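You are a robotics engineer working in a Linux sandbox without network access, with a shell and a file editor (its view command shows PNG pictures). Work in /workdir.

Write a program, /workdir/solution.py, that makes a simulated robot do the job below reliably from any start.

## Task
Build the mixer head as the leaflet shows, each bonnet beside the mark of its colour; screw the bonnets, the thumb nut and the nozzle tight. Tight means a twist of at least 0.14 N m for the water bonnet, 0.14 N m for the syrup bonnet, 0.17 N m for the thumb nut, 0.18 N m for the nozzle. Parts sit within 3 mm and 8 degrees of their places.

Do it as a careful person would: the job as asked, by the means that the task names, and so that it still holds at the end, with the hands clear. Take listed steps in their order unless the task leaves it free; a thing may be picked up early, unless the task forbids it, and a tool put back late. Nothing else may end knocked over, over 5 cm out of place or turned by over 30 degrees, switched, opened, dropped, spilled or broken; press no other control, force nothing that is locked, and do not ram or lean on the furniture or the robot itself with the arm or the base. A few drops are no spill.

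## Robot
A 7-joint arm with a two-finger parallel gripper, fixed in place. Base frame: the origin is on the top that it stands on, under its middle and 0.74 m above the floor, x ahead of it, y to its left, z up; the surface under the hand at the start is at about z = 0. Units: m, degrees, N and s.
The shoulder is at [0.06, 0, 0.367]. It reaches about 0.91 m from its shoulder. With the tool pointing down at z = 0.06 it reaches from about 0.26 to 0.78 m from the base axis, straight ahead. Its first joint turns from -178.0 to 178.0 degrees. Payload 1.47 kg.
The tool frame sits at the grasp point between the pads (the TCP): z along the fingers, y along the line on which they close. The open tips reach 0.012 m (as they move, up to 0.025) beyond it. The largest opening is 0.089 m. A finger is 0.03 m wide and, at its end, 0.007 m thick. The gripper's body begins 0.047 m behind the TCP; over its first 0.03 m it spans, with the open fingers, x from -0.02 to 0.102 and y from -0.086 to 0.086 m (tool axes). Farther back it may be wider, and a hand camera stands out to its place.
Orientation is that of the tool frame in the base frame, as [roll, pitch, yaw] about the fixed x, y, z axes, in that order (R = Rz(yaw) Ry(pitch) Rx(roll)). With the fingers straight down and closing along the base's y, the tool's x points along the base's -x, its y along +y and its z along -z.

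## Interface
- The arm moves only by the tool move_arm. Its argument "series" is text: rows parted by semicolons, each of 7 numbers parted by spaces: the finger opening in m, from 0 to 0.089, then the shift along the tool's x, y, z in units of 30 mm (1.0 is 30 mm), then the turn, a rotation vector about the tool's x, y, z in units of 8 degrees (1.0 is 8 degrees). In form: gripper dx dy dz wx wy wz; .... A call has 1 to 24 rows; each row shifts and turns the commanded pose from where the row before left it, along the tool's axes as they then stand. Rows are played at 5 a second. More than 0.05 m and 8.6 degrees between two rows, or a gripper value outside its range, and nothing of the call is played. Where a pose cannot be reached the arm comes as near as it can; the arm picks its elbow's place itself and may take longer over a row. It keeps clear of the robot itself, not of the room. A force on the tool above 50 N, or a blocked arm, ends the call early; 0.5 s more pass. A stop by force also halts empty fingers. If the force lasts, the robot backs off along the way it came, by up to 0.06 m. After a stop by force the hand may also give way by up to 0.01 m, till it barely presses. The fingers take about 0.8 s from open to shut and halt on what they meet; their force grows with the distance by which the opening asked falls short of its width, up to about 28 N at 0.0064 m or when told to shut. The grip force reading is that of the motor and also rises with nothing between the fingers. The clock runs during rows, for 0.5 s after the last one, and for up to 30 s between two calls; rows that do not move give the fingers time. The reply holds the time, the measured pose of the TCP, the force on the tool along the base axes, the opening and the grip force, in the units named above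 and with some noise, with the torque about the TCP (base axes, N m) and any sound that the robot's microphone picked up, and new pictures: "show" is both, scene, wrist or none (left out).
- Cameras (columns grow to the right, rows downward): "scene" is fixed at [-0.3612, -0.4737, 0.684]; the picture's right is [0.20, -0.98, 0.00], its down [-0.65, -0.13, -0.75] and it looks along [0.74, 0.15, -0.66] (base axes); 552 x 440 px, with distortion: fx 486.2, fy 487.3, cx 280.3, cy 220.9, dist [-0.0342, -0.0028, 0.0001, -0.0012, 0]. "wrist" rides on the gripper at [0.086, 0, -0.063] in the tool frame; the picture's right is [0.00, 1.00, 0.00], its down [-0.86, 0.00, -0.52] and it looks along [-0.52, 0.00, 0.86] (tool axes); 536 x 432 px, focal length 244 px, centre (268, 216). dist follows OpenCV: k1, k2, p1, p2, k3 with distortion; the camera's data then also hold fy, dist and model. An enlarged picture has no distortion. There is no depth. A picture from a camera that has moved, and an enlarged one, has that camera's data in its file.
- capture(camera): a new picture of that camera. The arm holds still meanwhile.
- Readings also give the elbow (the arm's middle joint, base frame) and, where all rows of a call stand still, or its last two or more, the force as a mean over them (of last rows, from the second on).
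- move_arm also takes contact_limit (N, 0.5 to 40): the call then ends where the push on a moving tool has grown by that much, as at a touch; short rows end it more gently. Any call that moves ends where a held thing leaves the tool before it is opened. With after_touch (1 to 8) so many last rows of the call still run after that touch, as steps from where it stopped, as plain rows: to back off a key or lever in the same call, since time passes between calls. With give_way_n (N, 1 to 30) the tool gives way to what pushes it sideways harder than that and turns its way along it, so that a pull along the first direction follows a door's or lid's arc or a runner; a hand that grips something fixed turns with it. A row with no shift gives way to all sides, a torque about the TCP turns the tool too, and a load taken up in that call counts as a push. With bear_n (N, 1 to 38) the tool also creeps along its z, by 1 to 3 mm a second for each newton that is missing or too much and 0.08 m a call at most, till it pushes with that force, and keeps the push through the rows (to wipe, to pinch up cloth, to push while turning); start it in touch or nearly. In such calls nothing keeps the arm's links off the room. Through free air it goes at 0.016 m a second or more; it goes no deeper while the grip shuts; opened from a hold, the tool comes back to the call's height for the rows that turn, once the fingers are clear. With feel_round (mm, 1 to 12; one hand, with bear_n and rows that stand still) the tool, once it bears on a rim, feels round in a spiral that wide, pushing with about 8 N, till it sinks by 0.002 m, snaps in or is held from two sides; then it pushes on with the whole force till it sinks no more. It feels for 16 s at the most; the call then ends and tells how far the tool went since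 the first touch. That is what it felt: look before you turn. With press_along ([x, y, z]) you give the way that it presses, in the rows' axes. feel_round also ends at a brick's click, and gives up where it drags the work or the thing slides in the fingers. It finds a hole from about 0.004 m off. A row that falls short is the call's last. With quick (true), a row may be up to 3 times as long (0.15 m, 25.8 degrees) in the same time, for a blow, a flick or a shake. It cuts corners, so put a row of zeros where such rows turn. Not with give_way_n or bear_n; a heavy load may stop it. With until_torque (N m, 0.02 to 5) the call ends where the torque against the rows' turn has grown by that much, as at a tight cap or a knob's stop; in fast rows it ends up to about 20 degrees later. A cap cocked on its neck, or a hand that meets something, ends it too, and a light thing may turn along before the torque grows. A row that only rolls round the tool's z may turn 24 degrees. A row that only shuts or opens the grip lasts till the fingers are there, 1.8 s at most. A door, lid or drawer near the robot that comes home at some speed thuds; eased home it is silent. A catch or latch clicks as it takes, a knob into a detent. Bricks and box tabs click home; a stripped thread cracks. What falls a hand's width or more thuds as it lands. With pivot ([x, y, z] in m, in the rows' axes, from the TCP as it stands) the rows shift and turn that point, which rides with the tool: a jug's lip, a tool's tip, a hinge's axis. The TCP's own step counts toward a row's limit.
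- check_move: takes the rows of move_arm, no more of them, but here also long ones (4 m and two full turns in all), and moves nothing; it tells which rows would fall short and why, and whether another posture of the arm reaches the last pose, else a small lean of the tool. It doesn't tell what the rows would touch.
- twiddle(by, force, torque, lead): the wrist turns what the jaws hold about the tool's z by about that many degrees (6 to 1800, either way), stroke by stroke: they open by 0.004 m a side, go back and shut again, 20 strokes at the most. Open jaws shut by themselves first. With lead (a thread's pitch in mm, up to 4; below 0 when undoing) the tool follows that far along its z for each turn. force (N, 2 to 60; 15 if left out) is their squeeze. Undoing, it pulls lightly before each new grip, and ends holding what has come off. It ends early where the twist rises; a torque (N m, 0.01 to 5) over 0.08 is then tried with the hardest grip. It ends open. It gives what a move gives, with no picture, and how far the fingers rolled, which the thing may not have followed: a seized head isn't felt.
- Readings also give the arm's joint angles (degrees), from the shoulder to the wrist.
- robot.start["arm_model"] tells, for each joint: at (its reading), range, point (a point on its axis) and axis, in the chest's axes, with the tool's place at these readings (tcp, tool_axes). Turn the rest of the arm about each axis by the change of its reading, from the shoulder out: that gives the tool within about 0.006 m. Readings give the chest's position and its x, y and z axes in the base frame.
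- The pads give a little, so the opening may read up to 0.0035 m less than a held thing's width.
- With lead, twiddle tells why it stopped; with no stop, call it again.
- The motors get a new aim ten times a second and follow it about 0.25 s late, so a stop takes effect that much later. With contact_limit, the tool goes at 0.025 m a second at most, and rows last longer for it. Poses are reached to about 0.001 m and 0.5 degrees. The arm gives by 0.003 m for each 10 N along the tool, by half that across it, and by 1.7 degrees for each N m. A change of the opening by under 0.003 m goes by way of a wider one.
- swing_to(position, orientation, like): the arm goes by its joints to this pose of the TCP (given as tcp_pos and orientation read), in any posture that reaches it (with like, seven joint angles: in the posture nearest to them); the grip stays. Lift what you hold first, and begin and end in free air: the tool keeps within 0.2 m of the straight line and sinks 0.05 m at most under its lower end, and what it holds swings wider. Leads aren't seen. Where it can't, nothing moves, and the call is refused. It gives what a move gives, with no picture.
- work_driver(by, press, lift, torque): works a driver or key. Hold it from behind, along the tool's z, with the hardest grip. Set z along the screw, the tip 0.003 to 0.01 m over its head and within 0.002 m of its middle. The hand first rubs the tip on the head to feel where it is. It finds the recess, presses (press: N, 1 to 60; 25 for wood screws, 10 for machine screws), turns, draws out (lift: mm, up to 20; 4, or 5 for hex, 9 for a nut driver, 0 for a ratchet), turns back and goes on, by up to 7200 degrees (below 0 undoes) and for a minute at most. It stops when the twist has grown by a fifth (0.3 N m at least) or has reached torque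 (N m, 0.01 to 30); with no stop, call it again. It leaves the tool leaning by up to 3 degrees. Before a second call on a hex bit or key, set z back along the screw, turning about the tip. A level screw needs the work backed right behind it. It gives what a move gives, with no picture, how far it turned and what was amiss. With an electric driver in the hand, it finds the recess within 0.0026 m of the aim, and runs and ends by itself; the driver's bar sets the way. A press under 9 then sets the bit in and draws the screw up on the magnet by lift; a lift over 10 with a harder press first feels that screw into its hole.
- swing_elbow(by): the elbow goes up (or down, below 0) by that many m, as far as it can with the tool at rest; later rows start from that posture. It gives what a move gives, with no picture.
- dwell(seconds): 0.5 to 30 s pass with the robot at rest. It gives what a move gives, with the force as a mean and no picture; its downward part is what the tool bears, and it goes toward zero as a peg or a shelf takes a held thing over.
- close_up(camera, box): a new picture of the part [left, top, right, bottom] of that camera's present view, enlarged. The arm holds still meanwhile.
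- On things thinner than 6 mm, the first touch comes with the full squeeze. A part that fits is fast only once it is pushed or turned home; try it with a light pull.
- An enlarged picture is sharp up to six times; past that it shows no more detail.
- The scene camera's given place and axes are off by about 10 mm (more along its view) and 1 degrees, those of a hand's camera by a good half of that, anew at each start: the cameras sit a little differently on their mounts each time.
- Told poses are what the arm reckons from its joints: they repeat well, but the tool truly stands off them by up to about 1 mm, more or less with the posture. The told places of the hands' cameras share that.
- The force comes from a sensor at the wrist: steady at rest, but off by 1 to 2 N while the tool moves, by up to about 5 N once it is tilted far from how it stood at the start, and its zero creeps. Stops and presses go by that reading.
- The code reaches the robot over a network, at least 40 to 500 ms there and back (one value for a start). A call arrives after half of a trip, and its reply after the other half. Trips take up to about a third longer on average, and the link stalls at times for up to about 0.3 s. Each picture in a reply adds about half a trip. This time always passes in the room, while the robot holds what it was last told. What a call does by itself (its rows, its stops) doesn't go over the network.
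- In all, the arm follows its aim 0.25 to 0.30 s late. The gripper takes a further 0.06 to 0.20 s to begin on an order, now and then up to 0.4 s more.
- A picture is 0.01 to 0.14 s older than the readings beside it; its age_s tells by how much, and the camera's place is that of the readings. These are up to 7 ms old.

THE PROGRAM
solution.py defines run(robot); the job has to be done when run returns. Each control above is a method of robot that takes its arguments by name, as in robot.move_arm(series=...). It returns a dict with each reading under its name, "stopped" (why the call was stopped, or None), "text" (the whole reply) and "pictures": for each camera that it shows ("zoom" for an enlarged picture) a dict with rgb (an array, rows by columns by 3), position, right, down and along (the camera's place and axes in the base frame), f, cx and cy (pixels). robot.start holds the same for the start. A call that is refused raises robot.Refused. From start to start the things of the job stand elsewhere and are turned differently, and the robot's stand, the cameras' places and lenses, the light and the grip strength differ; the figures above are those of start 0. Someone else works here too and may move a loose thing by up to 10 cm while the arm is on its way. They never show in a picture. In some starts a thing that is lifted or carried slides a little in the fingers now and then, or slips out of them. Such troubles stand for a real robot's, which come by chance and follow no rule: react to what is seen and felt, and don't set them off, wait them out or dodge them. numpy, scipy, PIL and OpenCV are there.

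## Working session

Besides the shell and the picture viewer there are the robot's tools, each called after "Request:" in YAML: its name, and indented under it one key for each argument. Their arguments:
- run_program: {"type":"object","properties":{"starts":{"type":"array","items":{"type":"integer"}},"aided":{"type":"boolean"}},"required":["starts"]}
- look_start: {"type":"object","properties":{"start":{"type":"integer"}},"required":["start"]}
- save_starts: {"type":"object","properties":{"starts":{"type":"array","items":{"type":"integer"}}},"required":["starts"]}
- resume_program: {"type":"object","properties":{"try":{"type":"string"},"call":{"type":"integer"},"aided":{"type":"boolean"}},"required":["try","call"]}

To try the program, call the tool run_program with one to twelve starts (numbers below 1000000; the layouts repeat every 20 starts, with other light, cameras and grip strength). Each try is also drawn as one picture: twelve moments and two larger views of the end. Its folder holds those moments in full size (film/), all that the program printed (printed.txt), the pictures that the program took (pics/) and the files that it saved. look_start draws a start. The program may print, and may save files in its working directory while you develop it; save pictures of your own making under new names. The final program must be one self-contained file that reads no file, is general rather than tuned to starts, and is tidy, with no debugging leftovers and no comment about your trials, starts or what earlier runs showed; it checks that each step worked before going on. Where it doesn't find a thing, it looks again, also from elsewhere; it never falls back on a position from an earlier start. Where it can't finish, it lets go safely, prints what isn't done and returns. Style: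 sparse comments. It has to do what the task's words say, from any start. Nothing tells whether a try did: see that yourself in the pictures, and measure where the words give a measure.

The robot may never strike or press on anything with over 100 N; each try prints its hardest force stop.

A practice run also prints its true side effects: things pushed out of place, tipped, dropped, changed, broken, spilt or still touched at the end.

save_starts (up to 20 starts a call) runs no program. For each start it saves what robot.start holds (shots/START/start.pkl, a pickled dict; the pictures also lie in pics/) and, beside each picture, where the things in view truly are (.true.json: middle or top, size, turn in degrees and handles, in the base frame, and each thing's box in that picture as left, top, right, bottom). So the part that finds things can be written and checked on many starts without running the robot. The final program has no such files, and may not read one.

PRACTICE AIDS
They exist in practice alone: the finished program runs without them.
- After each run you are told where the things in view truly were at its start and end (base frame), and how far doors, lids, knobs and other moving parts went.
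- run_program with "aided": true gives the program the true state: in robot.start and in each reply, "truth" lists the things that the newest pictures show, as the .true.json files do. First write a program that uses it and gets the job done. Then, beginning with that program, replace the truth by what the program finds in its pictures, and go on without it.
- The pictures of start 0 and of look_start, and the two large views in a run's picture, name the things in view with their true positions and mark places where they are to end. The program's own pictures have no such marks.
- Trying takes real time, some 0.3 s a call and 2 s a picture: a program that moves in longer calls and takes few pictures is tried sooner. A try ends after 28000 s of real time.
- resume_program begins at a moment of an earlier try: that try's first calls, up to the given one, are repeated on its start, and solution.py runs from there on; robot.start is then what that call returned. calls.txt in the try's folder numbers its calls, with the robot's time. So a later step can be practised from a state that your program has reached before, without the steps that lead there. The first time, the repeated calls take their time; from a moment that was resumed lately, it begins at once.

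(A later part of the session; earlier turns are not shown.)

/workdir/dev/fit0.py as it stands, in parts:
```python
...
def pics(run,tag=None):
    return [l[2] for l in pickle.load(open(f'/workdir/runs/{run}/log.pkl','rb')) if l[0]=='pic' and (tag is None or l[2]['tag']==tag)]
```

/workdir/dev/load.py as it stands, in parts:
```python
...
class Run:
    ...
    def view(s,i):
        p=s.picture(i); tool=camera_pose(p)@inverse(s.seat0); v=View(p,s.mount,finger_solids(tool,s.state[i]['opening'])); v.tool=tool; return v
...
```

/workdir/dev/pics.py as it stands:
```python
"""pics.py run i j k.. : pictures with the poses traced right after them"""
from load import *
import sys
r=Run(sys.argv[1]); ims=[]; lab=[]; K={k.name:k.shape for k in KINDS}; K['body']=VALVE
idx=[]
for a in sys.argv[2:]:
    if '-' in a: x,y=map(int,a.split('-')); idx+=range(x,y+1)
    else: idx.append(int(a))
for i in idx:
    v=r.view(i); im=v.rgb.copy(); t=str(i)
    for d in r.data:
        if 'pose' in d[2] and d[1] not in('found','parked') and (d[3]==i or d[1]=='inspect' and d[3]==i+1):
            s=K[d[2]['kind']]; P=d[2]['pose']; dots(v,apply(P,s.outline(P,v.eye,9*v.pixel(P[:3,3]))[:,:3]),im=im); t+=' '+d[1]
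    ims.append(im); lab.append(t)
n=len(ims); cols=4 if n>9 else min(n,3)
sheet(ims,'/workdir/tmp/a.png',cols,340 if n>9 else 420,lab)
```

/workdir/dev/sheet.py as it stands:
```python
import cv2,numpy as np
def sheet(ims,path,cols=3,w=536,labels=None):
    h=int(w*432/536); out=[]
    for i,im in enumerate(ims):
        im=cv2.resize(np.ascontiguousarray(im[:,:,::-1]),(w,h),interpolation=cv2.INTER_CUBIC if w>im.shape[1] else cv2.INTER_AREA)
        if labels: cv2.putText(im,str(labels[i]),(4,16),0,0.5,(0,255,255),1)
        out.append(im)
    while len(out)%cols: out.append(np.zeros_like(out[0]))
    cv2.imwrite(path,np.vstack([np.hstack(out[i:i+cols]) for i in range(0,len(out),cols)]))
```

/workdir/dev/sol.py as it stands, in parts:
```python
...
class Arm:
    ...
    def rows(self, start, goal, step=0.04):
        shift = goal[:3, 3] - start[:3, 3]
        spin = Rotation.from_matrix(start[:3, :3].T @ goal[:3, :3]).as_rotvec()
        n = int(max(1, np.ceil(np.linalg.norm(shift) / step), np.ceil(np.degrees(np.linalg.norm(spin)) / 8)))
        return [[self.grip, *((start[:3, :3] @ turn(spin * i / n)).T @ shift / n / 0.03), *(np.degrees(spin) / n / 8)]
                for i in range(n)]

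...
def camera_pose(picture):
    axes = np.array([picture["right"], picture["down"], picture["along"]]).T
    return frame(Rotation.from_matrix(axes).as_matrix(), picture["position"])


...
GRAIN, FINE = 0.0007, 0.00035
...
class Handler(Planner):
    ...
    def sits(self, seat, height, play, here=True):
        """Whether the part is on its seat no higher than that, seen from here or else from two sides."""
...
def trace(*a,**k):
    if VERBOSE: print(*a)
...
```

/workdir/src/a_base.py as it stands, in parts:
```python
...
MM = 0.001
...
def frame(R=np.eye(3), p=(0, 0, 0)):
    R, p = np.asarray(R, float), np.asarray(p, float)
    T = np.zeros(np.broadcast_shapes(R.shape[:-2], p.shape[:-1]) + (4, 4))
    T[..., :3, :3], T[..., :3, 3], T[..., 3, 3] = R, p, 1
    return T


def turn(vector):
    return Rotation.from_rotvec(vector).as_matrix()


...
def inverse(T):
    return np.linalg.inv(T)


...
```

View /workdir/tmp/a.png

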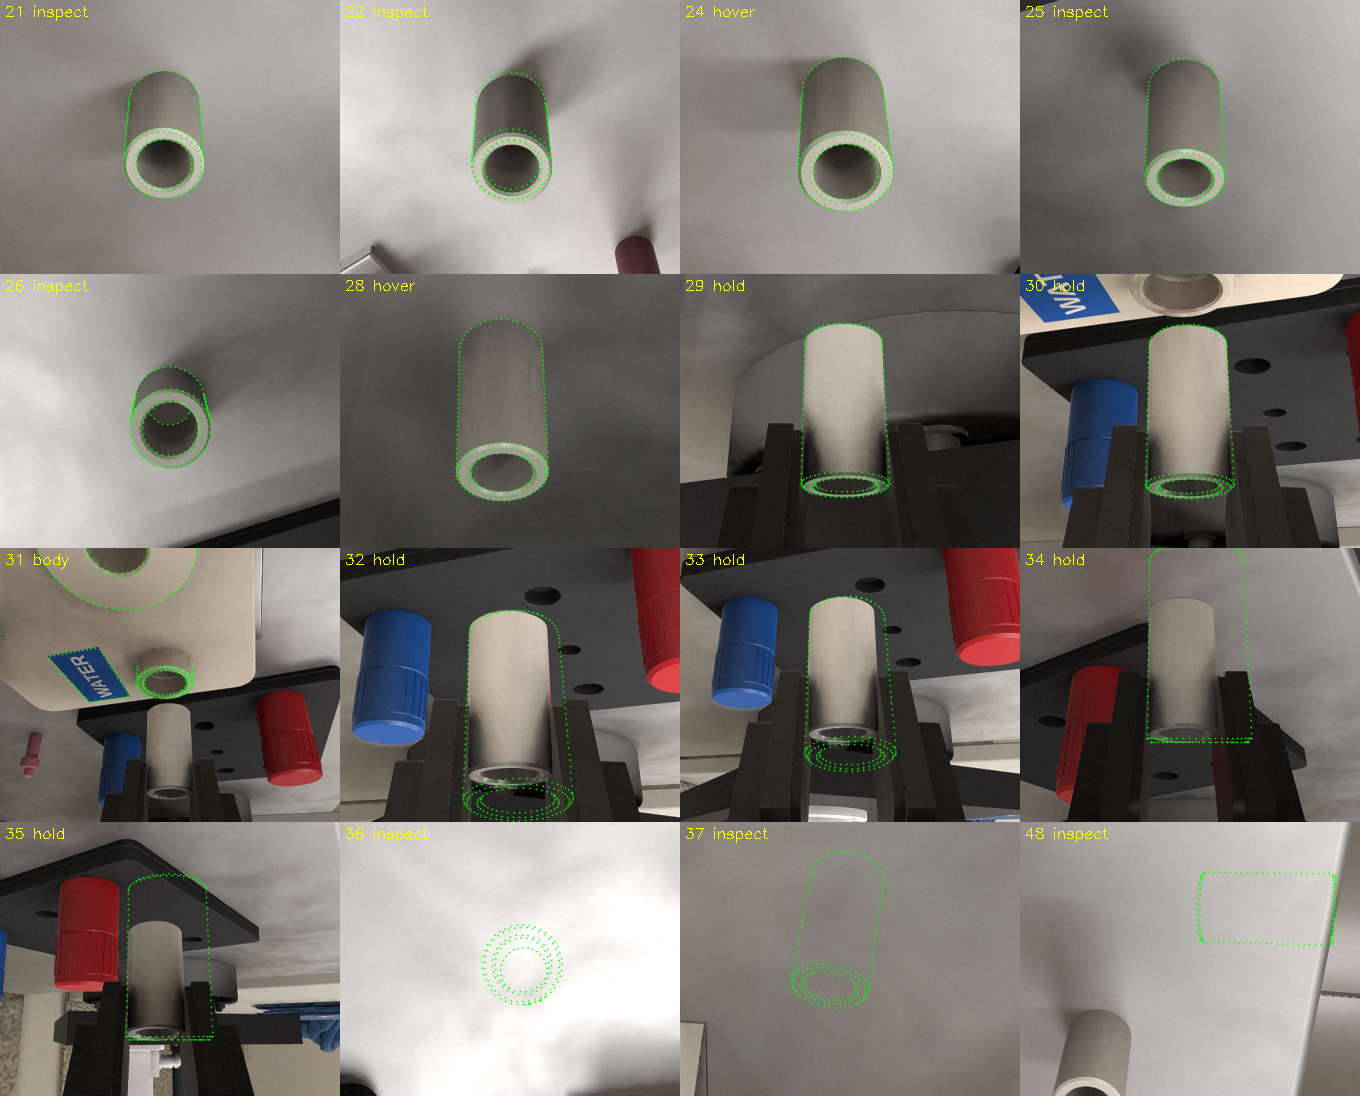

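```bash
cd /workdir/dev; cat > t12.py <<'E'
from load import *
import collections
M=collections.defaultdict(list)
for n in ('013_start9','013_start4','013_start11'):
    r=Run(n); print(n,'native',r.seat0[:3,3]/MM,'mount',r.mount[:3,3]/MM)
    D=[]
    for d in r.data:
        if d[1] in('hold',):
            s=r.state[d[3]]; T=frame(Rotation.from_euler('xyz',s['orientation'],degrees=True).as_matrix(),s['tcp_pos'])
            tool=camera_pose(r.meta[d[3]][1])@inverse(r.seat0); E=inverse(T)@tool
            P=inverse(tool)@d[2]['pose']
            D.append([*E[:3,3]/MM,*Rotation.from_matrix(E[:3,:3]).as_rotvec(degrees=True),P[1,3]/MM])
    D=np.array(D); print(D[:4],'\nmean',D.mean(0),'sd',D.std(0))
    for l in open(r.dir+'/trace.txt'):
        if '] inspect' in l: w=l.split('] inspect ')[1].split(' [')[0].rsplit(' ',1); M[w[0]].append(float(w[1]))
for k in M: print(k,sorted(M[k]))
r=Run('013_start4'); c=[l for l in r.log if l[0]=='call'][81]; print(c[2],c[3]['text'][-330:])
E
python3 t12.py
```

```text
013_start9 native [ 85.99  -0.46 -62.95] mount [ 3.03  0.88 -1.74]
[[ 0.74  0.59 -0.1   0.02  0.04 -0.06 -0.09]
 [ 0.2   0.39 -0.34  0.05  0.04 -0.08 -0.1 ]
 [ 0.85  0.4  -0.13  0.06  0.01 -0.02 -0.11]
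 [ 0.13  0.5   0.16  0.08  0.04  0.01 -0.08]] 
mean [ 0.37  0.57 -0.08  0.05  0.01  0.01 -0.17] sd [0.19 0.21 0.18 0.02 0.01 0.03 0.08]
013_start4 native [ 86.6   -0.45 -63.1 ] mount [-3.9   0.59 -3.49]
[[ 0.29  0.64 -0.6  -0.05 -0.03  0.05 -0.95]
 [-0.69  1.2  -0.25 -0.13 -0.23  0.03 -1.02]
 [-0.35  1.38 -0.09 -0.12 -0.2  -0.01 -0.36]
 [-0.31  1.56  0.01 -0.11 -0.2   0.   -0.28]] 
mean [-0.55  1.02 -0.28 -0.11 -0.18 -0.04 -0.7 ] sd [0.33 0.26 0.29 0.05 0.06 0.05 0.5 ]
013_start11 native [ 85.7  -0.3 -63.1] mount [  0.34  -6.42 -14.12]
[[ 0.29  0.74 -1.13  0.13 -0.12 -0.09 -0.1 ]
 [ 0.12  0.9  -0.12  0.13 -0.11 -0.09 -0.11]
 [ 0.42 -0.38 -1.17 -0.04 -0.15 -0.06  0.06]
 [ 0.31  0.76 -0.33  0.16 -0.03 -0.1  -0.08]] 
mean [ 0.29  0.75 -0.18  0.1  -0.09 -0.07 -0.09] sd [0.26 0.27 0.39 0.05 0.06 0.04 0.05]
nozzle [0.55, 0.56, 0.56]
sleeve [0.06, 0.31, 0.31, 0.35, 0.66, 0.7, 0.71, 0.73, 0.73, 0.73, 0.76, 0.8]
piston [0.72, 0.82, 0.83, 0.87, 0.88, 0.89]
spring [0.21, 0.38, 0.41, 0.64, 0.64, 0.66, 0.66, 0.68, 0.68, 0.7]
water bonnet [0.78, 0.8, 0.82, 0.86]
syrup bonnet [0.81, 0.84, 0.86]
coil [0.94, 0.97, 1.0, 1.03]
yoke [0.72, 0.76]
thumb nut [0.82, 0.96]
seal [1.04, 1.07]
diffuser [0.91, 0.93]
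{'series': '0.00000 0.00000 0.00000 0.00000 0.00000 0.00000 0.00000;0.00000 0.00000 0.00000 0.00000 0.00000 0.00000 0.00000;0.00000 0.00000 0.00000 0.00000 0.00000 0.00000 0.00000', 'bear_n': 8, 'feel_round': 3, 'press_along': [0.5045276238150191, 0.0030138129006233305, 0.8633902905056152]} int angles: [-60.1, 33.0, -2.3, 111.4, -0.5, 65.5, -2.7]
elbow: [0.1601, -0.1781, 0.584]
joints allow a turn about the tool's z of: [220.0, -210.0]
the tool went since the first touch: [-0.009, 0.0002, -0.0021]
chest position: [-0.0003, 0.0002, 0.3671]
chest axes: [[1.0, 0.0, 0.0001], [0.0, 1.0, -0.0001], [-0.0001, 0.0001, 1.0]]
```

```bash
cd /workdir
cd dev; cat > t13.py <<'E'
from load import *
for n in ('013_start9','013_start4','013_start11'):
    r=Run(n); rows=[]; last=None
    pose=lambda s: frame(Rotation.from_euler('xyz',s['orientation'],degrees=True).as_matrix(),s['tcp_pos'])
    calls=[l for l in r.log if l[0]=='call']
    for i,l in enumerate(calls):
        if l[4] and last is not None:
            C=camera_pose(list(l[4].values())[0]); E=inverse(pose(last[3]))@C
            rv=Rotation.from_matrix(E[:3,:3]@r.seat0[:3,:3].T).as_rotvec(degrees=True)
            rows.append((last[1],*E[:3,3]/MM,*rv,calls[i-1][1]=='close_up', np.linalg.norm(C[:3,3]-prev[:3,3])/MM if calls[i-1][1]=='close_up' else 0)); prev=C
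        if 'tcp_pos' in l[3]: last=l
    print(n,'start',r.seat0[:3,3]/MM)
    for k in ('swing_to','move_arm'):
        D=np.array([x[1:7] for x in rows if x[0]==k]); print('  ',k,len(D),'mean',D.mean(0),'sd',D.std(0))
    print('   camera moved between two pictures at one stop',np.percentile([x[8] for x in rows if x[7]],[50,100]))
    # does the reading go on changing in calls that stand still?
    D=[(np.array(b[3]['tcp_pos'])-a[3]['tcp_pos'])/MM for a,b in zip(calls,calls[1:]) if 'tcp_pos' in a[3] and b[1]=='move_arm' and len(b[2])==1 and ';' not in b[2]['series'] and np.abs(np.array(b[2]['series'].split()[1:],float)).max()<1e-4]
    print('   still calls',len(D),np.std(D,0))
E
python3 t13.py
```

```text
013_start9 start [ 85.99  -0.46 -62.95]
   swing_to 49 mean [ 86.08   0.1  -63.11   0.03   0.03  -0.02] sd [0.4  0.37 0.25 0.05 0.06 0.08]
   move_arm 61 mean [ 86.36   0.18 -63.05   0.06   0.01  -0.  ] sd [0.25 0.22 0.22 0.03 0.03 0.04]
   camera moved between two pictures at one stop [0.14 1.03]
   still calls 22 [0.14 0.12 0.31]
013_start4 start [ 86.6   -0.45 -63.1 ]
   swing_to 85 mean [ 86.13  -0.02 -63.06  -0.    -0.17  -0.06] sd [0.37 0.4  0.3  0.11 0.1  0.1 ]
   move_arm 91 mean [ 86.2    0.36 -63.1   -0.1   -0.18  -0.04] sd [0.27 0.28 0.25 0.06 0.06 0.05]
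   camera moved between two pictures at one stop [0.17 1.04]
   still calls 58 [0.3  0.2  0.26]
013_start11 start [ 85.7  -0.3 -63.1]
   swing_to 70 mean [ 86.14   0.07 -63.12   0.05  -0.07  -0.07] sd [0.49 0.52 0.34 0.08 0.09 0.08]
   move_arm 74 mean [ 86.08   0.51 -63.04   0.1   -0.1   -0.07] sd [0.32 0.3  0.35 0.05 0.06 0.03]
   camera moved between two pictures at one stop [0.1  0.24]
   still calls 54 [0.19 0.2  0.28]
```

```bash
cd /workdir/dev; cat > t13.py <<'E'
from load import *
pose=lambda s: frame(Rotation.from_euler('xyz',s['orientation'],degrees=True).as_matrix(),s['tcp_pos'])
for n in ('013_start9','013_start4','013_start11'):
    r=Run(n); rows=[]; last=None; tags={}
    for d in r.data: tags.setdefault(d[3],d[1])
    calls=[l for l in r.log if l[0]=='call']
    for i,l in enumerate(calls):
        if l[4] and last is not None and calls[i-1][1]!='close_up':
            C=camera_pose(list(l[4].values())[0]); T=pose(last[3]); E=inverse(T)@C
            w=T[:3,:3]@(E[:3,3]/MM-[86.1,0.05,-63.1])
            rows.append((last[1]+'/'+str(tags.get(l[5]))+('/c' if 'contact_limit' in last[2] else ''),*E[:3,3]/MM,*w))
        if 'tcp_pos' in l[3]: last=l
    print(n)
    for k in sorted(set(x[0] for x in rows)):
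        D=np.array([x[1:] for x in rows if x[0]==k])
        if len(D)>5: print('  %-22s'%k,len(D),'tool',D.mean(0)[:3],D.std(0)[:3],'world',D.mean(0)[3:],D.std(0)[3:])
r=Run('013_start11'); calls=[l for l in r.log if l[0]=='call']
for l in calls[100:109]: print(l[1],l[3].get('tcp_pos'),l[3].get('orientation'),[(np.round((camera_pose(p)@inverse(frame(r.seat0[:3,:3],[.0861,0,-.0631])))[:3,3],4).tolist(),p.get('age_s')) for p in l[4].values()])
E
python3 t13.py
```

```text
013_start9
  move_arm/hold          34 tool [ 86.39   0.16 -63.02] [0.19 0.23 0.19] world [ 0.08 -0.35 -0.  ] [0.23 0.14 0.13]
  move_arm/hover/c       7 tool [ 86.35   0.15 -63.02] [0.34 0.18 0.29] world [ 0.03 -0.36 -0.05] [0.22 0.27 0.24]
  move_arm/seated        8 tool [ 86.5    0.36 -62.96] [0.24 0.19 0.21] world [ 0.21 -0.51 -0.13] [0.12 0.16 0.22]
  swing_to/None          22 tool [ 86.07   0.05 -63.13] [0.49 0.34 0.3 ] world [ 0.09 -0.46 -0.06] [0.34 0.23 0.24]
  swing_to/inspect       10 tool [ 86.05  -0.02 -63.13] [0.3  0.3  0.21] world [ 0.14 -0.3   0.02] [0.19 0.21 0.19]
013_start4
  move_arm/hold          24 tool [ 86.29   0.39 -63.14] [0.31 0.23 0.31] world [-0.35 -0.3   0.03] [0.17 0.22 0.31]
  move_arm/hold/c        10 tool [ 86.15   0.38 -63.09] [0.22 0.23 0.31] world [-0.27 -0.16 -0.07] [0.23 0.27 0.27]
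  move_arm/hover/c       15 tool [ 86.14   0.24 -63.09] [0.23 0.25 0.18] world [-0.32 -0.17 -0.03] [0.11 0.17 0.11]
  move_arm/seated        19 tool [ 86.26   0.39 -63.09] [0.27 0.27 0.22] world [-0.28 -0.28 -0.06] [0.26 0.25 0.22]
  swing_to/None          33 tool [ 86.02   0.05 -63.04] [0.35 0.39 0.37] world [-0.27 -0.17 -0.08] [0.28 0.33 0.35]
  swing_to/inspect       22 tool [ 86.23  -0.05 -63.12] [0.37 0.34 0.23] world [-0.37 -0.2  -0.02] [0.25 0.2  0.25]
013_start11
  move_arm/hold          23 tool [ 86.12   0.39 -63.16] [0.25 0.32 0.42] world [ 0.29 -0.3   0.06] [0.22 0.27 0.41]
  move_arm/hold/c        6 tool [ 86.01   0.63 -63.1 ] [0.19 0.12 0.23] world [ 0.39 -0.44 -0.  ] [0.09 0.21 0.23]
  move_arm/hover/c       11 tool [ 85.93   0.4  -63.12] [0.37 0.42 0.25] world [ 0.43 -0.45  0.02] [0.16 0.21 0.25]
  move_arm/seated        19 tool [ 86.25   0.69 -62.76] [0.27 0.19 0.23] world [ 0.55 -0.38 -0.34] [0.2  0.2  0.23]
  swing_to/None          27 tool [ 86.19   0.08 -63.19] [0.58 0.61 0.46] world [ 0.42 -0.46  0.1 ] [0.43 0.4  0.44]
  swing_to/inspect       16 tool [ 86.12   0.03 -63.06] [0.42 0.45 0.21] world [ 0.33 -0.37 -0.02] [0.3  0.24 0.18]
close_up None None [([0.5325, 0.4665, 0.1112], 0.039)]
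move_arm [0.5317, 0.4662, 0.1395] [-179.9, -0.1, 40.3] []
swing_to [0.4154, 0.3258, 0.1394] [-180.0, 0.4, 44.9] []
move_arm [0.4157, 0.326, 0.1218] [-179.8, -0.1, 44.9] []
close_up None None [([0.416, 0.3255, 0.1217], 0.043)]
close_up None None [([0.416, 0.3255, 0.1217], 0.042)]
move_arm [0.4162, 0.3256, 0.1205] [-179.8, -0.1, 44.9] []
move_arm [0.416, 0.326, 0.0899] [-179.8, 0.0, 44.9] []
move_arm [0.4161, 0.3261, 0.0901] [-179.8, 0.0, 44.9] []
```

```bash
cd /workdir/dev; cat > t14.py <<'E'
from load import *
pose=lambda p,o: frame(Rotation.from_euler('xyz',o,degrees=True).as_matrix(),p)
rv=lambda R: Rotation.from_matrix(R).as_rotvec(degrees=True)
for n in ('013_start9','013_start4','013_start11'):
    r=Run(n); cmd=None; S=[]; calls=[l for l in r.log if l[0]=='call']
    for i,l in enumerate(calls):
        if l[1]=='swing_to': cmd=pose(l[2]['position'],l[2]['orientation']); how='swing'
        elif l[1]=='move_arm' and cmd is not None:
            if l[3]['stopped'] or 'bear_n' in l[2]: cmd=None
            else:
                for row in l[2]['series'].split(';'):
                    v=np.array(row.split(),float); cmd=cmd@frame(turn(np.radians(8*v[4:])),v[1:4]*.03)
                how='rows'
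        elif l[1]=='twiddle': cmd=None
        if 'tcp_pos' in l[3]: T=pose(l[3]['tcp_pos'],l[3]['orientation'])
        if l[4] and cmd is not None and calls[i-1][1]!='close_up': S.append((how,cmd,T,camera_pose(list(l[4].values())[0])))
    N=frame(Rotation.from_matrix([ (inverse(s[2])@s[3])[:3,:3] for s in S]).mean().as_matrix(),[.0861,0,-.0631])
    print(n,'mean axes',N[:3,2].round(4),N[:3,0].round(4))
    for how in ('swing','rows'):
        L=[s for s in S if s[0]==how]
        for name,f in (('cam-cmd',lambda s:(s[3]@inverse(N),s[1])),('read-cmd',lambda s:(s[2],s[1])),('cam-read',lambda s:(s[3]@inverse(N),s[2]))):
            D=np.array([[*(a-b)[:3,3]/MM,*rv(a[:3,:3]@b[:3,:3].T)] for a,b in map(f,L)]); print('  ',how,len(L),name,D.mean(0),D.std(0))
E
python3 t14.py
```

```text
013_start9 mean axes [-0.52  0.    0.86] [ 0.  1. -0.]
   swing 38 cam-cmd [ 0.02 -0.38  0.02  0.02 -0.02  0.01] [0.29 0.32 0.3  0.12 0.12 0.1 ]
   swing 38 read-cmd [-0.1   0.03  0.07 -0.01 -0.   -0.  ] [0.34 0.32 0.32 0.13 0.14 0.13]
   swing 38 cam-read [ 0.12 -0.4  -0.05  0.03 -0.01  0.01] [0.23 0.2  0.2  0.04 0.08 0.08]
   rows 52 cam-cmd [-0.07 -0.4   0.07  0.07 -0.04  0.  ] [0.36 0.2  0.28 0.09 0.04 0.07]
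   rows 52 read-cmd [-0.15 -0.06  0.06  0.05 -0.03  0.01] [0.35 0.24 0.32 0.1  0.05 0.08]
   rows 52 cam-read [ 0.08 -0.34  0.01  0.02 -0.01 -0.01] [0.2  0.16 0.17 0.02 0.02 0.03]
013_start4 mean axes [-0.52  0.    0.86] [ 0.  1. -0.]
   swing 67 cam-cmd [-0.43 -0.19 -0.   -0.    0.15 -0.03] [0.31 0.33 0.34 0.11 0.12 0.11]
   swing 67 read-cmd [ 0.04  0.    0.05  0.01  0.02 -0.03] [0.32 0.33 0.35 0.13 0.14 0.13]
   swing 67 cam-read [-0.46 -0.19 -0.06 -0.01  0.13  0.  ] [0.26 0.25 0.29 0.07 0.06 0.07]
   rows 60 cam-cmd [-0.46 -0.16  0.1  -0.03  0.08  0.01] [0.39 0.31 0.45 0.09 0.09 0.11]
   rows 60 read-cmd [-0.02  0.11  0.13  0.01 -0.    0.  ] [0.34 0.33 0.48 0.09 0.09 0.12]
   rows 60 cam-read [-0.44 -0.27 -0.04 -0.03  0.08  0.  ] [0.2  0.23 0.25 0.04 0.04 0.04]
013_start11 mean axes [-0.52 -0.    0.86] [0. 1. 0.]
   swing 54 cam-cmd [ 0.31 -0.18 -0.09  0.02  0.07 -0.02] [0.38 0.32 0.33 0.12 0.12 0.12]
   swing 54 read-cmd [ 0.01  0.23 -0.11 -0.02  0.01 -0.01] [0.4  0.36 0.38 0.14 0.12 0.13]
   swing 54 cam-read [ 0.31 -0.41  0.02  0.04  0.06 -0.  ] [0.32 0.28 0.35 0.08 0.07 0.08]
   rows 47 cam-cmd [ 0.21 -0.21 -0.04  0.03  0.04  0.02] [0.31 0.26 0.34 0.08 0.07 0.09]
   rows 47 read-cmd [-0.12  0.16 -0.05  0.   -0.01  0.02] [0.3  0.31 0.36 0.09 0.08 0.1 ]
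   rows 47 cam-read [ 0.33 -0.37  0.01  0.02  0.05 -0.  ] [0.2  0.28 0.35 0.05 0.04 0.04]
```

```bash
cd /workdir && wc -l src/*.py && cat src/a_base.py src/b_arm.py
```

```text
  221 src/a_base.py
   78 src/b_arm.py
  132 src/c_view.py
   83 src/d_body.py
  178 src/e_shapes.py
  124 src/f_parts.py
  172 src/g_find.py
  150 src/h_cell.py
  242 src/h_finder.py
  179 src/i_plan.py
  359 src/j_job.py
 1918 total
"""Builds the mixer head: finds the parts, stands them up where needed, fits them and screws them tight."""
import cv2
import numpy as np
from scipy.spatial.transform import Rotation

MM = 0.001
UP = np.array([0.0, 0.0, 1.0])


class Trouble(Exception):
    """A step did not work; it may be tried again."""


class Lacking(Exception):
    """A part cannot be found anywhere."""


def unit(v):
    return v / (np.linalg.norm(v, axis=-1, keepdims=True) + 1e-12)


def cross(a, b):
    i, j = [1, 2, 0], [2, 0, 1]
    return a[..., i] * b[..., j] - a[..., j] * b[..., i]


def frame(R=np.eye(3), p=(0, 0, 0)):
    R, p = np.asarray(R, float), np.asarray(p, float)
    T = np.zeros(np.broadcast_shapes(R.shape[:-2], p.shape[:-1]) + (4, 4))
    T[..., :3, :3], T[..., :3, 3], T[..., 3, 3] = R, p, 1
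    return T


def turn(vector):
    return Rotation.from_rotvec(vector).as_matrix()


def about(axis, degrees):
    return turn(np.radians(np.asarray(degrees, float))[..., None] * np.eye(3)["xyz".index(axis)])


def flat(x, y, yaw=0.0, z=0.0):
    return frame(about("z", yaw), (x, y, z))


def moved(T, shift):
    return frame(p=shift) @ T


def apply(T, points):
    return points @ np.swapaxes(T[..., :3, :3], -1, -2) + (T[..., None, :3, 3] if T.ndim > 2 else T[:3, 3])


def inverse(T):
    return np.linalg.inv(T)


def gap(a, b):
    return np.linalg.norm(a[:3, 3] - b[:3, 3])


def heading(v):
    return np.degrees(np.arctan2(v[..., 1], v[..., 0]))


def angle(a, b):
    return np.degrees(np.arccos(np.clip((unit(a) * unit(b)).sum(-1), -1, 1)))


def swing_onto(a, b):
    """The smallest rotation that takes direction a to direction b."""
    normal = cross(a, b)
    if np.linalg.norm(normal) < 1e-9:
        normal = cross(a, np.eye(3)[np.argmin(np.abs(a))])
    return turn(unit(normal) * np.radians(angle(a, b)))


def grid(*axes):
    return np.stack(np.meshgrid(*axes, indexing="ij"), -1).reshape(-1, len(axes)).astype(float)


def span(low, high, step):
    return np.linspace(low, high, int(round((high - low) / step)) + 1)


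# ---------------------------------------------------------------- kinematics

SHOULDER = np.array([0.06, 0.0, 0.367])
LINKS = np.array([[0, 0, 0], [0, 0, 0.293], [0.0525, 0, 0], [-0.0775, 0, 0.3425], [0, 0, 0],
                  [-0.076, 0, 0.097], [0, 0, 0.1498]])
JOINT_LOW = np.array([-150, -100, -170, 24, -120, -85, -163])
JOINT_HIGH = np.array([150, 110, 170, 174, 120, 165, 163])
DOWN = about("y", 180)


def forward(joints):
    """Tool poses and the places of the joints for rows of joint angles."""
    q = np.radians(np.atleast_2d(joints))
    R, p, places = np.tile(np.eye(3), (len(q), 1, 1)), np.tile(SHOULDER, (len(q), 1)), []
    for i, link in enumerate(LINKS):
        c, s = np.cos(q[:, i, None]), np.sin(q[:, i, None])
        a, b = (2, 0) if i % 2 else (0, 1)
        R[:, :, a], R[:, :, b] = c * R[:, :, a] + s * R[:, :, b], c * R[:, :, b] - s * R[:, :, a]
        places.append(p)
        p = p + R @ link
    return frame(R * [-1, -1, 1], p), np.stack(places, 1)


def posture(poses):
    """Elbow-up joint angles for tool poses, and whether they reach them."""
    def between(a, b, normal):
        return np.arctan2((cross(a, b) * normal).sum(1), (a * b).sum(1))

    T = poses.reshape(-1, 4, 4)
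    z = T[:, :3, 2]
    heel = T[:, :3, 3] - SHOULDER - (LINKS[5, 2] + LINKS[6, 2]) * z
    upper, fore = np.hypot(LINKS[2, 0], LINKS[1, 2]), np.hypot(LINKS[3, 0], LINKS[3, 2])
    kink, crook = np.arctan2(LINKS[2, 0], LINKS[1, 2]), np.arctan2(-LINKS[3, 0], LINKS[3, 2])
    y6 = unit(cross(UP, T[:, :3, 3] - SHOULDER))
    for _ in range(16):
        wrist = heel - LINKS[5, 0] * unit(cross(y6, z))
        q1, out = np.arctan2(wrist[:, 1], wrist[:, 0]), np.hypot(wrist[:, 0], wrist[:, 1])
        bend = np.arccos(np.clip(((wrist ** 2).sum(1) - upper ** 2 - fore ** 2) / (2 * upper * fore), -1, 1))
        q2 = np.arctan2(out, wrist[:, 2]) - np.arctan2(fore * np.sin(bend), upper + fore * np.cos(bend)) - kink
        q4 = bend + kink + crook
        y4 = np.stack([-np.sin(q1), np.cos(q1), 0 * q1], 1)
        z5 = np.sin(q2 + q4)[:, None] * cross(y4, UP) + np.cos(q2 + q4)[:, None] * UP
        hinge = cross(z5, z)
        hinge *= np.where((hinge * y4).sum(1) < 0, -1, 1)[:, None]
        y6 = unit(y6 + unit(hinge + 1e-4 * y4))
    q = np.degrees(np.stack([q1, q2, 0 * q1, q4, between(y4, y6, z5), between(z5, z, y6),
                             between(y6, -T[:, :3, 1], z)], 1))
    miss = np.linalg.norm(forward(q)[0][:, :3, 3] - T[:, :3, 3], axis=1)
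    return q, (miss < 3 * MM) & ((q > JOINT_LOW) & (q < JOINT_HIGH)).all(1)


# ---------------------------------------------------------------- shapes of the hand and of obstacles

FULL_OPEN = 0.089


def tip_depth(opening):
    """How far the finger tips stand beyond the TCP; they travel on an arc."""
    return -0.03004 + np.sqrt(0.055 ** 2 - (opening / 2 - 0.009) ** 2)


def hand_balls(opening):
    """The hand as rows of x, y, z and radius in the tool frame."""
    half, tip = opening / 2 / MM, tip_depth(opening) / MM
    rim = [(x, 0) for x in span(-11, 11, 4.4)] + [(s * 13.9, -1.2) for s in (-1, 1)]
    rim += [(s * 15, -z) for s in (-1, 1) for z in (4, 9, 15, 22, 30, 39)]
    finger = [(x, half + y, tip + z, 0) for x, z in rim for y in (0, 7)]
    finger += [(x, half + 8.5, tip - z, 4.5) for x in (-3.5, 3.5) for z in (12, 19, 26, 33)]
    finger += [(x, half + 11, tip - 46, 9) for x in (-6, 6)]
    finger += [(0, half + 25, tip - 56, 10), (0, 46 + 0.72 * half, -44 - 0.45 * half, 11)]
    finger = np.array(finger)
    palm = [(0, y, -67, 22) for y in (-32, -11, 11, 32)] + [(0, y, -100, 33) for y in (-20, 20)]
    palm += [(0, 0, -140, 46), (-42, 0, -90, 21), (-42, 0, -110, 21), (92, 0, -74, 23), (70, 0, -92, 11), (52, 0, -106, 11)]
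    return np.vstack([finger, finger * [1, -1, 1, 1], palm]) * MM


def arm_balls(joints):
    """Middles of balls, 5.5 cm in radius, along the arm from the elbow on."""
    T, at = forward(joints)
    knee = at[:, 6] - LINKS[5, 2] * T[:, :3, 2]
    chain = [(at[:, 3], at[:, 4], 7), (at[:, 4], knee, 2), (knee, at[:, 6], 3)]
    return np.stack([a + (b - a) * i / n for a, b, n in chain for i in range(n)] + [at[:, 6]], 1)


class Solid:
    """A box, or a cylinder along its z when given two half sizes."""

    def __init__(self, pose, half):
        self.pose, self.half = pose, np.asarray(half, float)
        self.top = pose[2, 3] + np.abs(pose[2, :3]) @ self.half[[0, -2, -1]]

    def corners(self, margin):
        ends = grid((-1, 1), (-1, 1), (-1, 1)) if len(self.half) == 3 else np.vstack([ring(0, 0, z, 1.03, 12)[:, :3] for z in (-1, 1)])
        return apply(self.pose, ends * (self.half[[0, -2, -1]] + margin))

    def distance(self, points):
        x, y, z = np.abs(self.pose[:3, :3].T @ (points.reshape(-1, 3) - self.pose[:3, 3]).T)
        x, y = (np.sqrt(x * x + y * y) - self.half[0], -1.0) if len(self.half) == 2 else (x - self.half[0], y - self.half[1])
        z = z - self.half[-1]
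        outside = np.sqrt(np.maximum(x, 0) ** 2 + np.maximum(y, 0) ** 2 + np.maximum(z, 0) ** 2)
        return (outside + np.minimum(np.maximum(np.maximum(x, y), z), 0)).reshape(points.shape[:-1])


def block(T, x, y, z):
    """A box between limits in mm in the frame T."""
    limits = np.array([x, y, z]) * MM
    return Solid(T @ frame(p=limits.mean(1)), np.diff(limits)[:, 0] / 2)


def drum(T, x, y, radius, low, high):
    return Solid(T @ frame(p=np.array([x, y, (low + high) / 2]) * MM), np.array([radius, (high - low) / 2]) * MM)


def finger_solids(tool, opening):
    half, tip = opening / 2 / MM, tip_depth(opening) / MM
    pieces = ((15, 0.5, 7, 40, 0), (9, 6, 14, 46, 7), (15, 1, 45, 75, 36))
    return [block(tool, (-x, x), sorted((s * (half + a), s * (half + b))), (tip - c, tip - d))
            for s in (-1, 1) for x, a, b, c, d in pieces]


def clearance(points, radii, solids, limit=0.03):
    """For each row of balls, its least distance from the solids, counted up to the limit."""
    least, radii = np.full(len(points), limit), np.broadcast_to(radii, points.shape[1])
    low, high, balls = points.min(0), points.max(0), np.swapaxes(points, 0, 1)
    middles, spread = (low + high) / 2, np.linalg.norm(high - low, axis=1) / 2 + radii
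    for solid in solids:
        near = low[:, 2] - radii < solid.top + limit
        if near.any():
            near &= solid.distance(middles) < spread + limit
        if near.any():
            least = np.minimum(least, (solid.distance(balls[near]) - radii[near, None]).min(0))
    return least


STAND = [block(np.eye(4), (-135, 150), (-160, 210), (66, 103)), drum(np.eye(4), 0, 0, 105, 0, 70),
         drum(np.eye(4), 60, 0, 70, 100, 430), drum(np.eye(4), -90, 140, 45, 100, 1200)]


# ---------------------------------------------------------------- the arm

class Arm:
    def __init__(self, robot):
        self.robot, self.state, self.grip = robot, robot.start, FULL_OPEN
        self.aim = self.pose

    @property
    def pose(self):
        R = Rotation.from_euler("xyz", self.state["orientation"], degrees=True).as_matrix()
        return frame(R, self.state["tcp_pos"])

    @property
    def joints(self):
        return np.array(self.state["joint angles"], float)

    @property
    def opening(self):
        return self.state["opening"]

    def call(self, name, **arguments):
        try:
            self.state = getattr(self.robot, name)(**arguments)
        except self.robot.Refused as refusal:
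            raise Trouble(f"{name} was refused: {refusal}")
        self.aim = self.pose
        return self.state["stopped"]

    def arrived(self, goal):
        """Rows go on from the commanded pose, which the arm misses a little; tells why it stopped, if it did."""
        if not self.state["stopped"] and np.abs(goal - self.pose)[:3, :3].max() < 0.02 and gap(goal, self.pose) < 2.5 * MM:
            self.aim = goal
        return self.state["stopped"]

    def rows(self, start, goal, step=0.04):
        shift = goal[:3, 3] - start[:3, 3]
        spin = Rotation.from_matrix(start[:3, :3].T @ goal[:3, :3]).as_rotvec()
        n = int(max(1, np.ceil(np.linalg.norm(shift) / step), np.ceil(np.degrees(np.linalg.norm(spin)) / 8)))
        return [[self.grip, *((start[:3, :3] @ turn(spin * i / n)).T @ shift / n / 0.03), *(np.degrees(spin) / n / 8)]
                for i in range(n)]

    def still(self, count=1):
        return [[self.grip, 0, 0, 0, 0, 0, 0]] * count

    def play(self, rows, **options):
        for i in range(0, len(rows), 24):
            series = ";".join(" ".join(f"{value:.5f}" for value in row) for row in rows[i:i + 24])
            if self.call("move_arm", series=series, **options):
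                break
        return self.state["stopped"]

    def line(self, *goals, step=0.04, **options):
        """Straight moves through the goals; tells why they were stopped, if they were."""
        starts = (self.aim,) + goals
        self.play([row for a, b in zip(starts, goals) for row in self.rows(a, b, step)], **options)
        return self.arrived(goals[-1])

    def swing(self, goal, joints):
        angles = Rotation.from_matrix(goal[:3, :3]).as_euler("xyz", degrees=True)
        self.call("swing_to", position=goal[:3, 3].tolist(), orientation=angles.tolist(), like=joints.tolist())
        return self.arrived(goal)

        self.grip = float(np.clip(opening, 0, FULL_OPEN))
        self.line(self.aim)

    def roll(self, degrees):
        count = int(abs(degrees) / 24) + 1
        return self.play([[self.grip, 0, 0, 0, 0, 0, degrees / count / 8]] * count)

    def ease(self, goal, limit=5):
        """Goes to the goal, slowly at the end, and stops at a touch; gives how far short it ended."""
        back = self.aim[:3, 3] - goal[:3, 3]
        if np.linalg.norm(back) < 8 * MM or not self.line(moved(goal, 6 * MM * unit(back)), step=0.005, contact_limit=limit):
            self.line(goal, step=0.0015, contact_limit=limit)
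        return gap(self.pose, goal)
```

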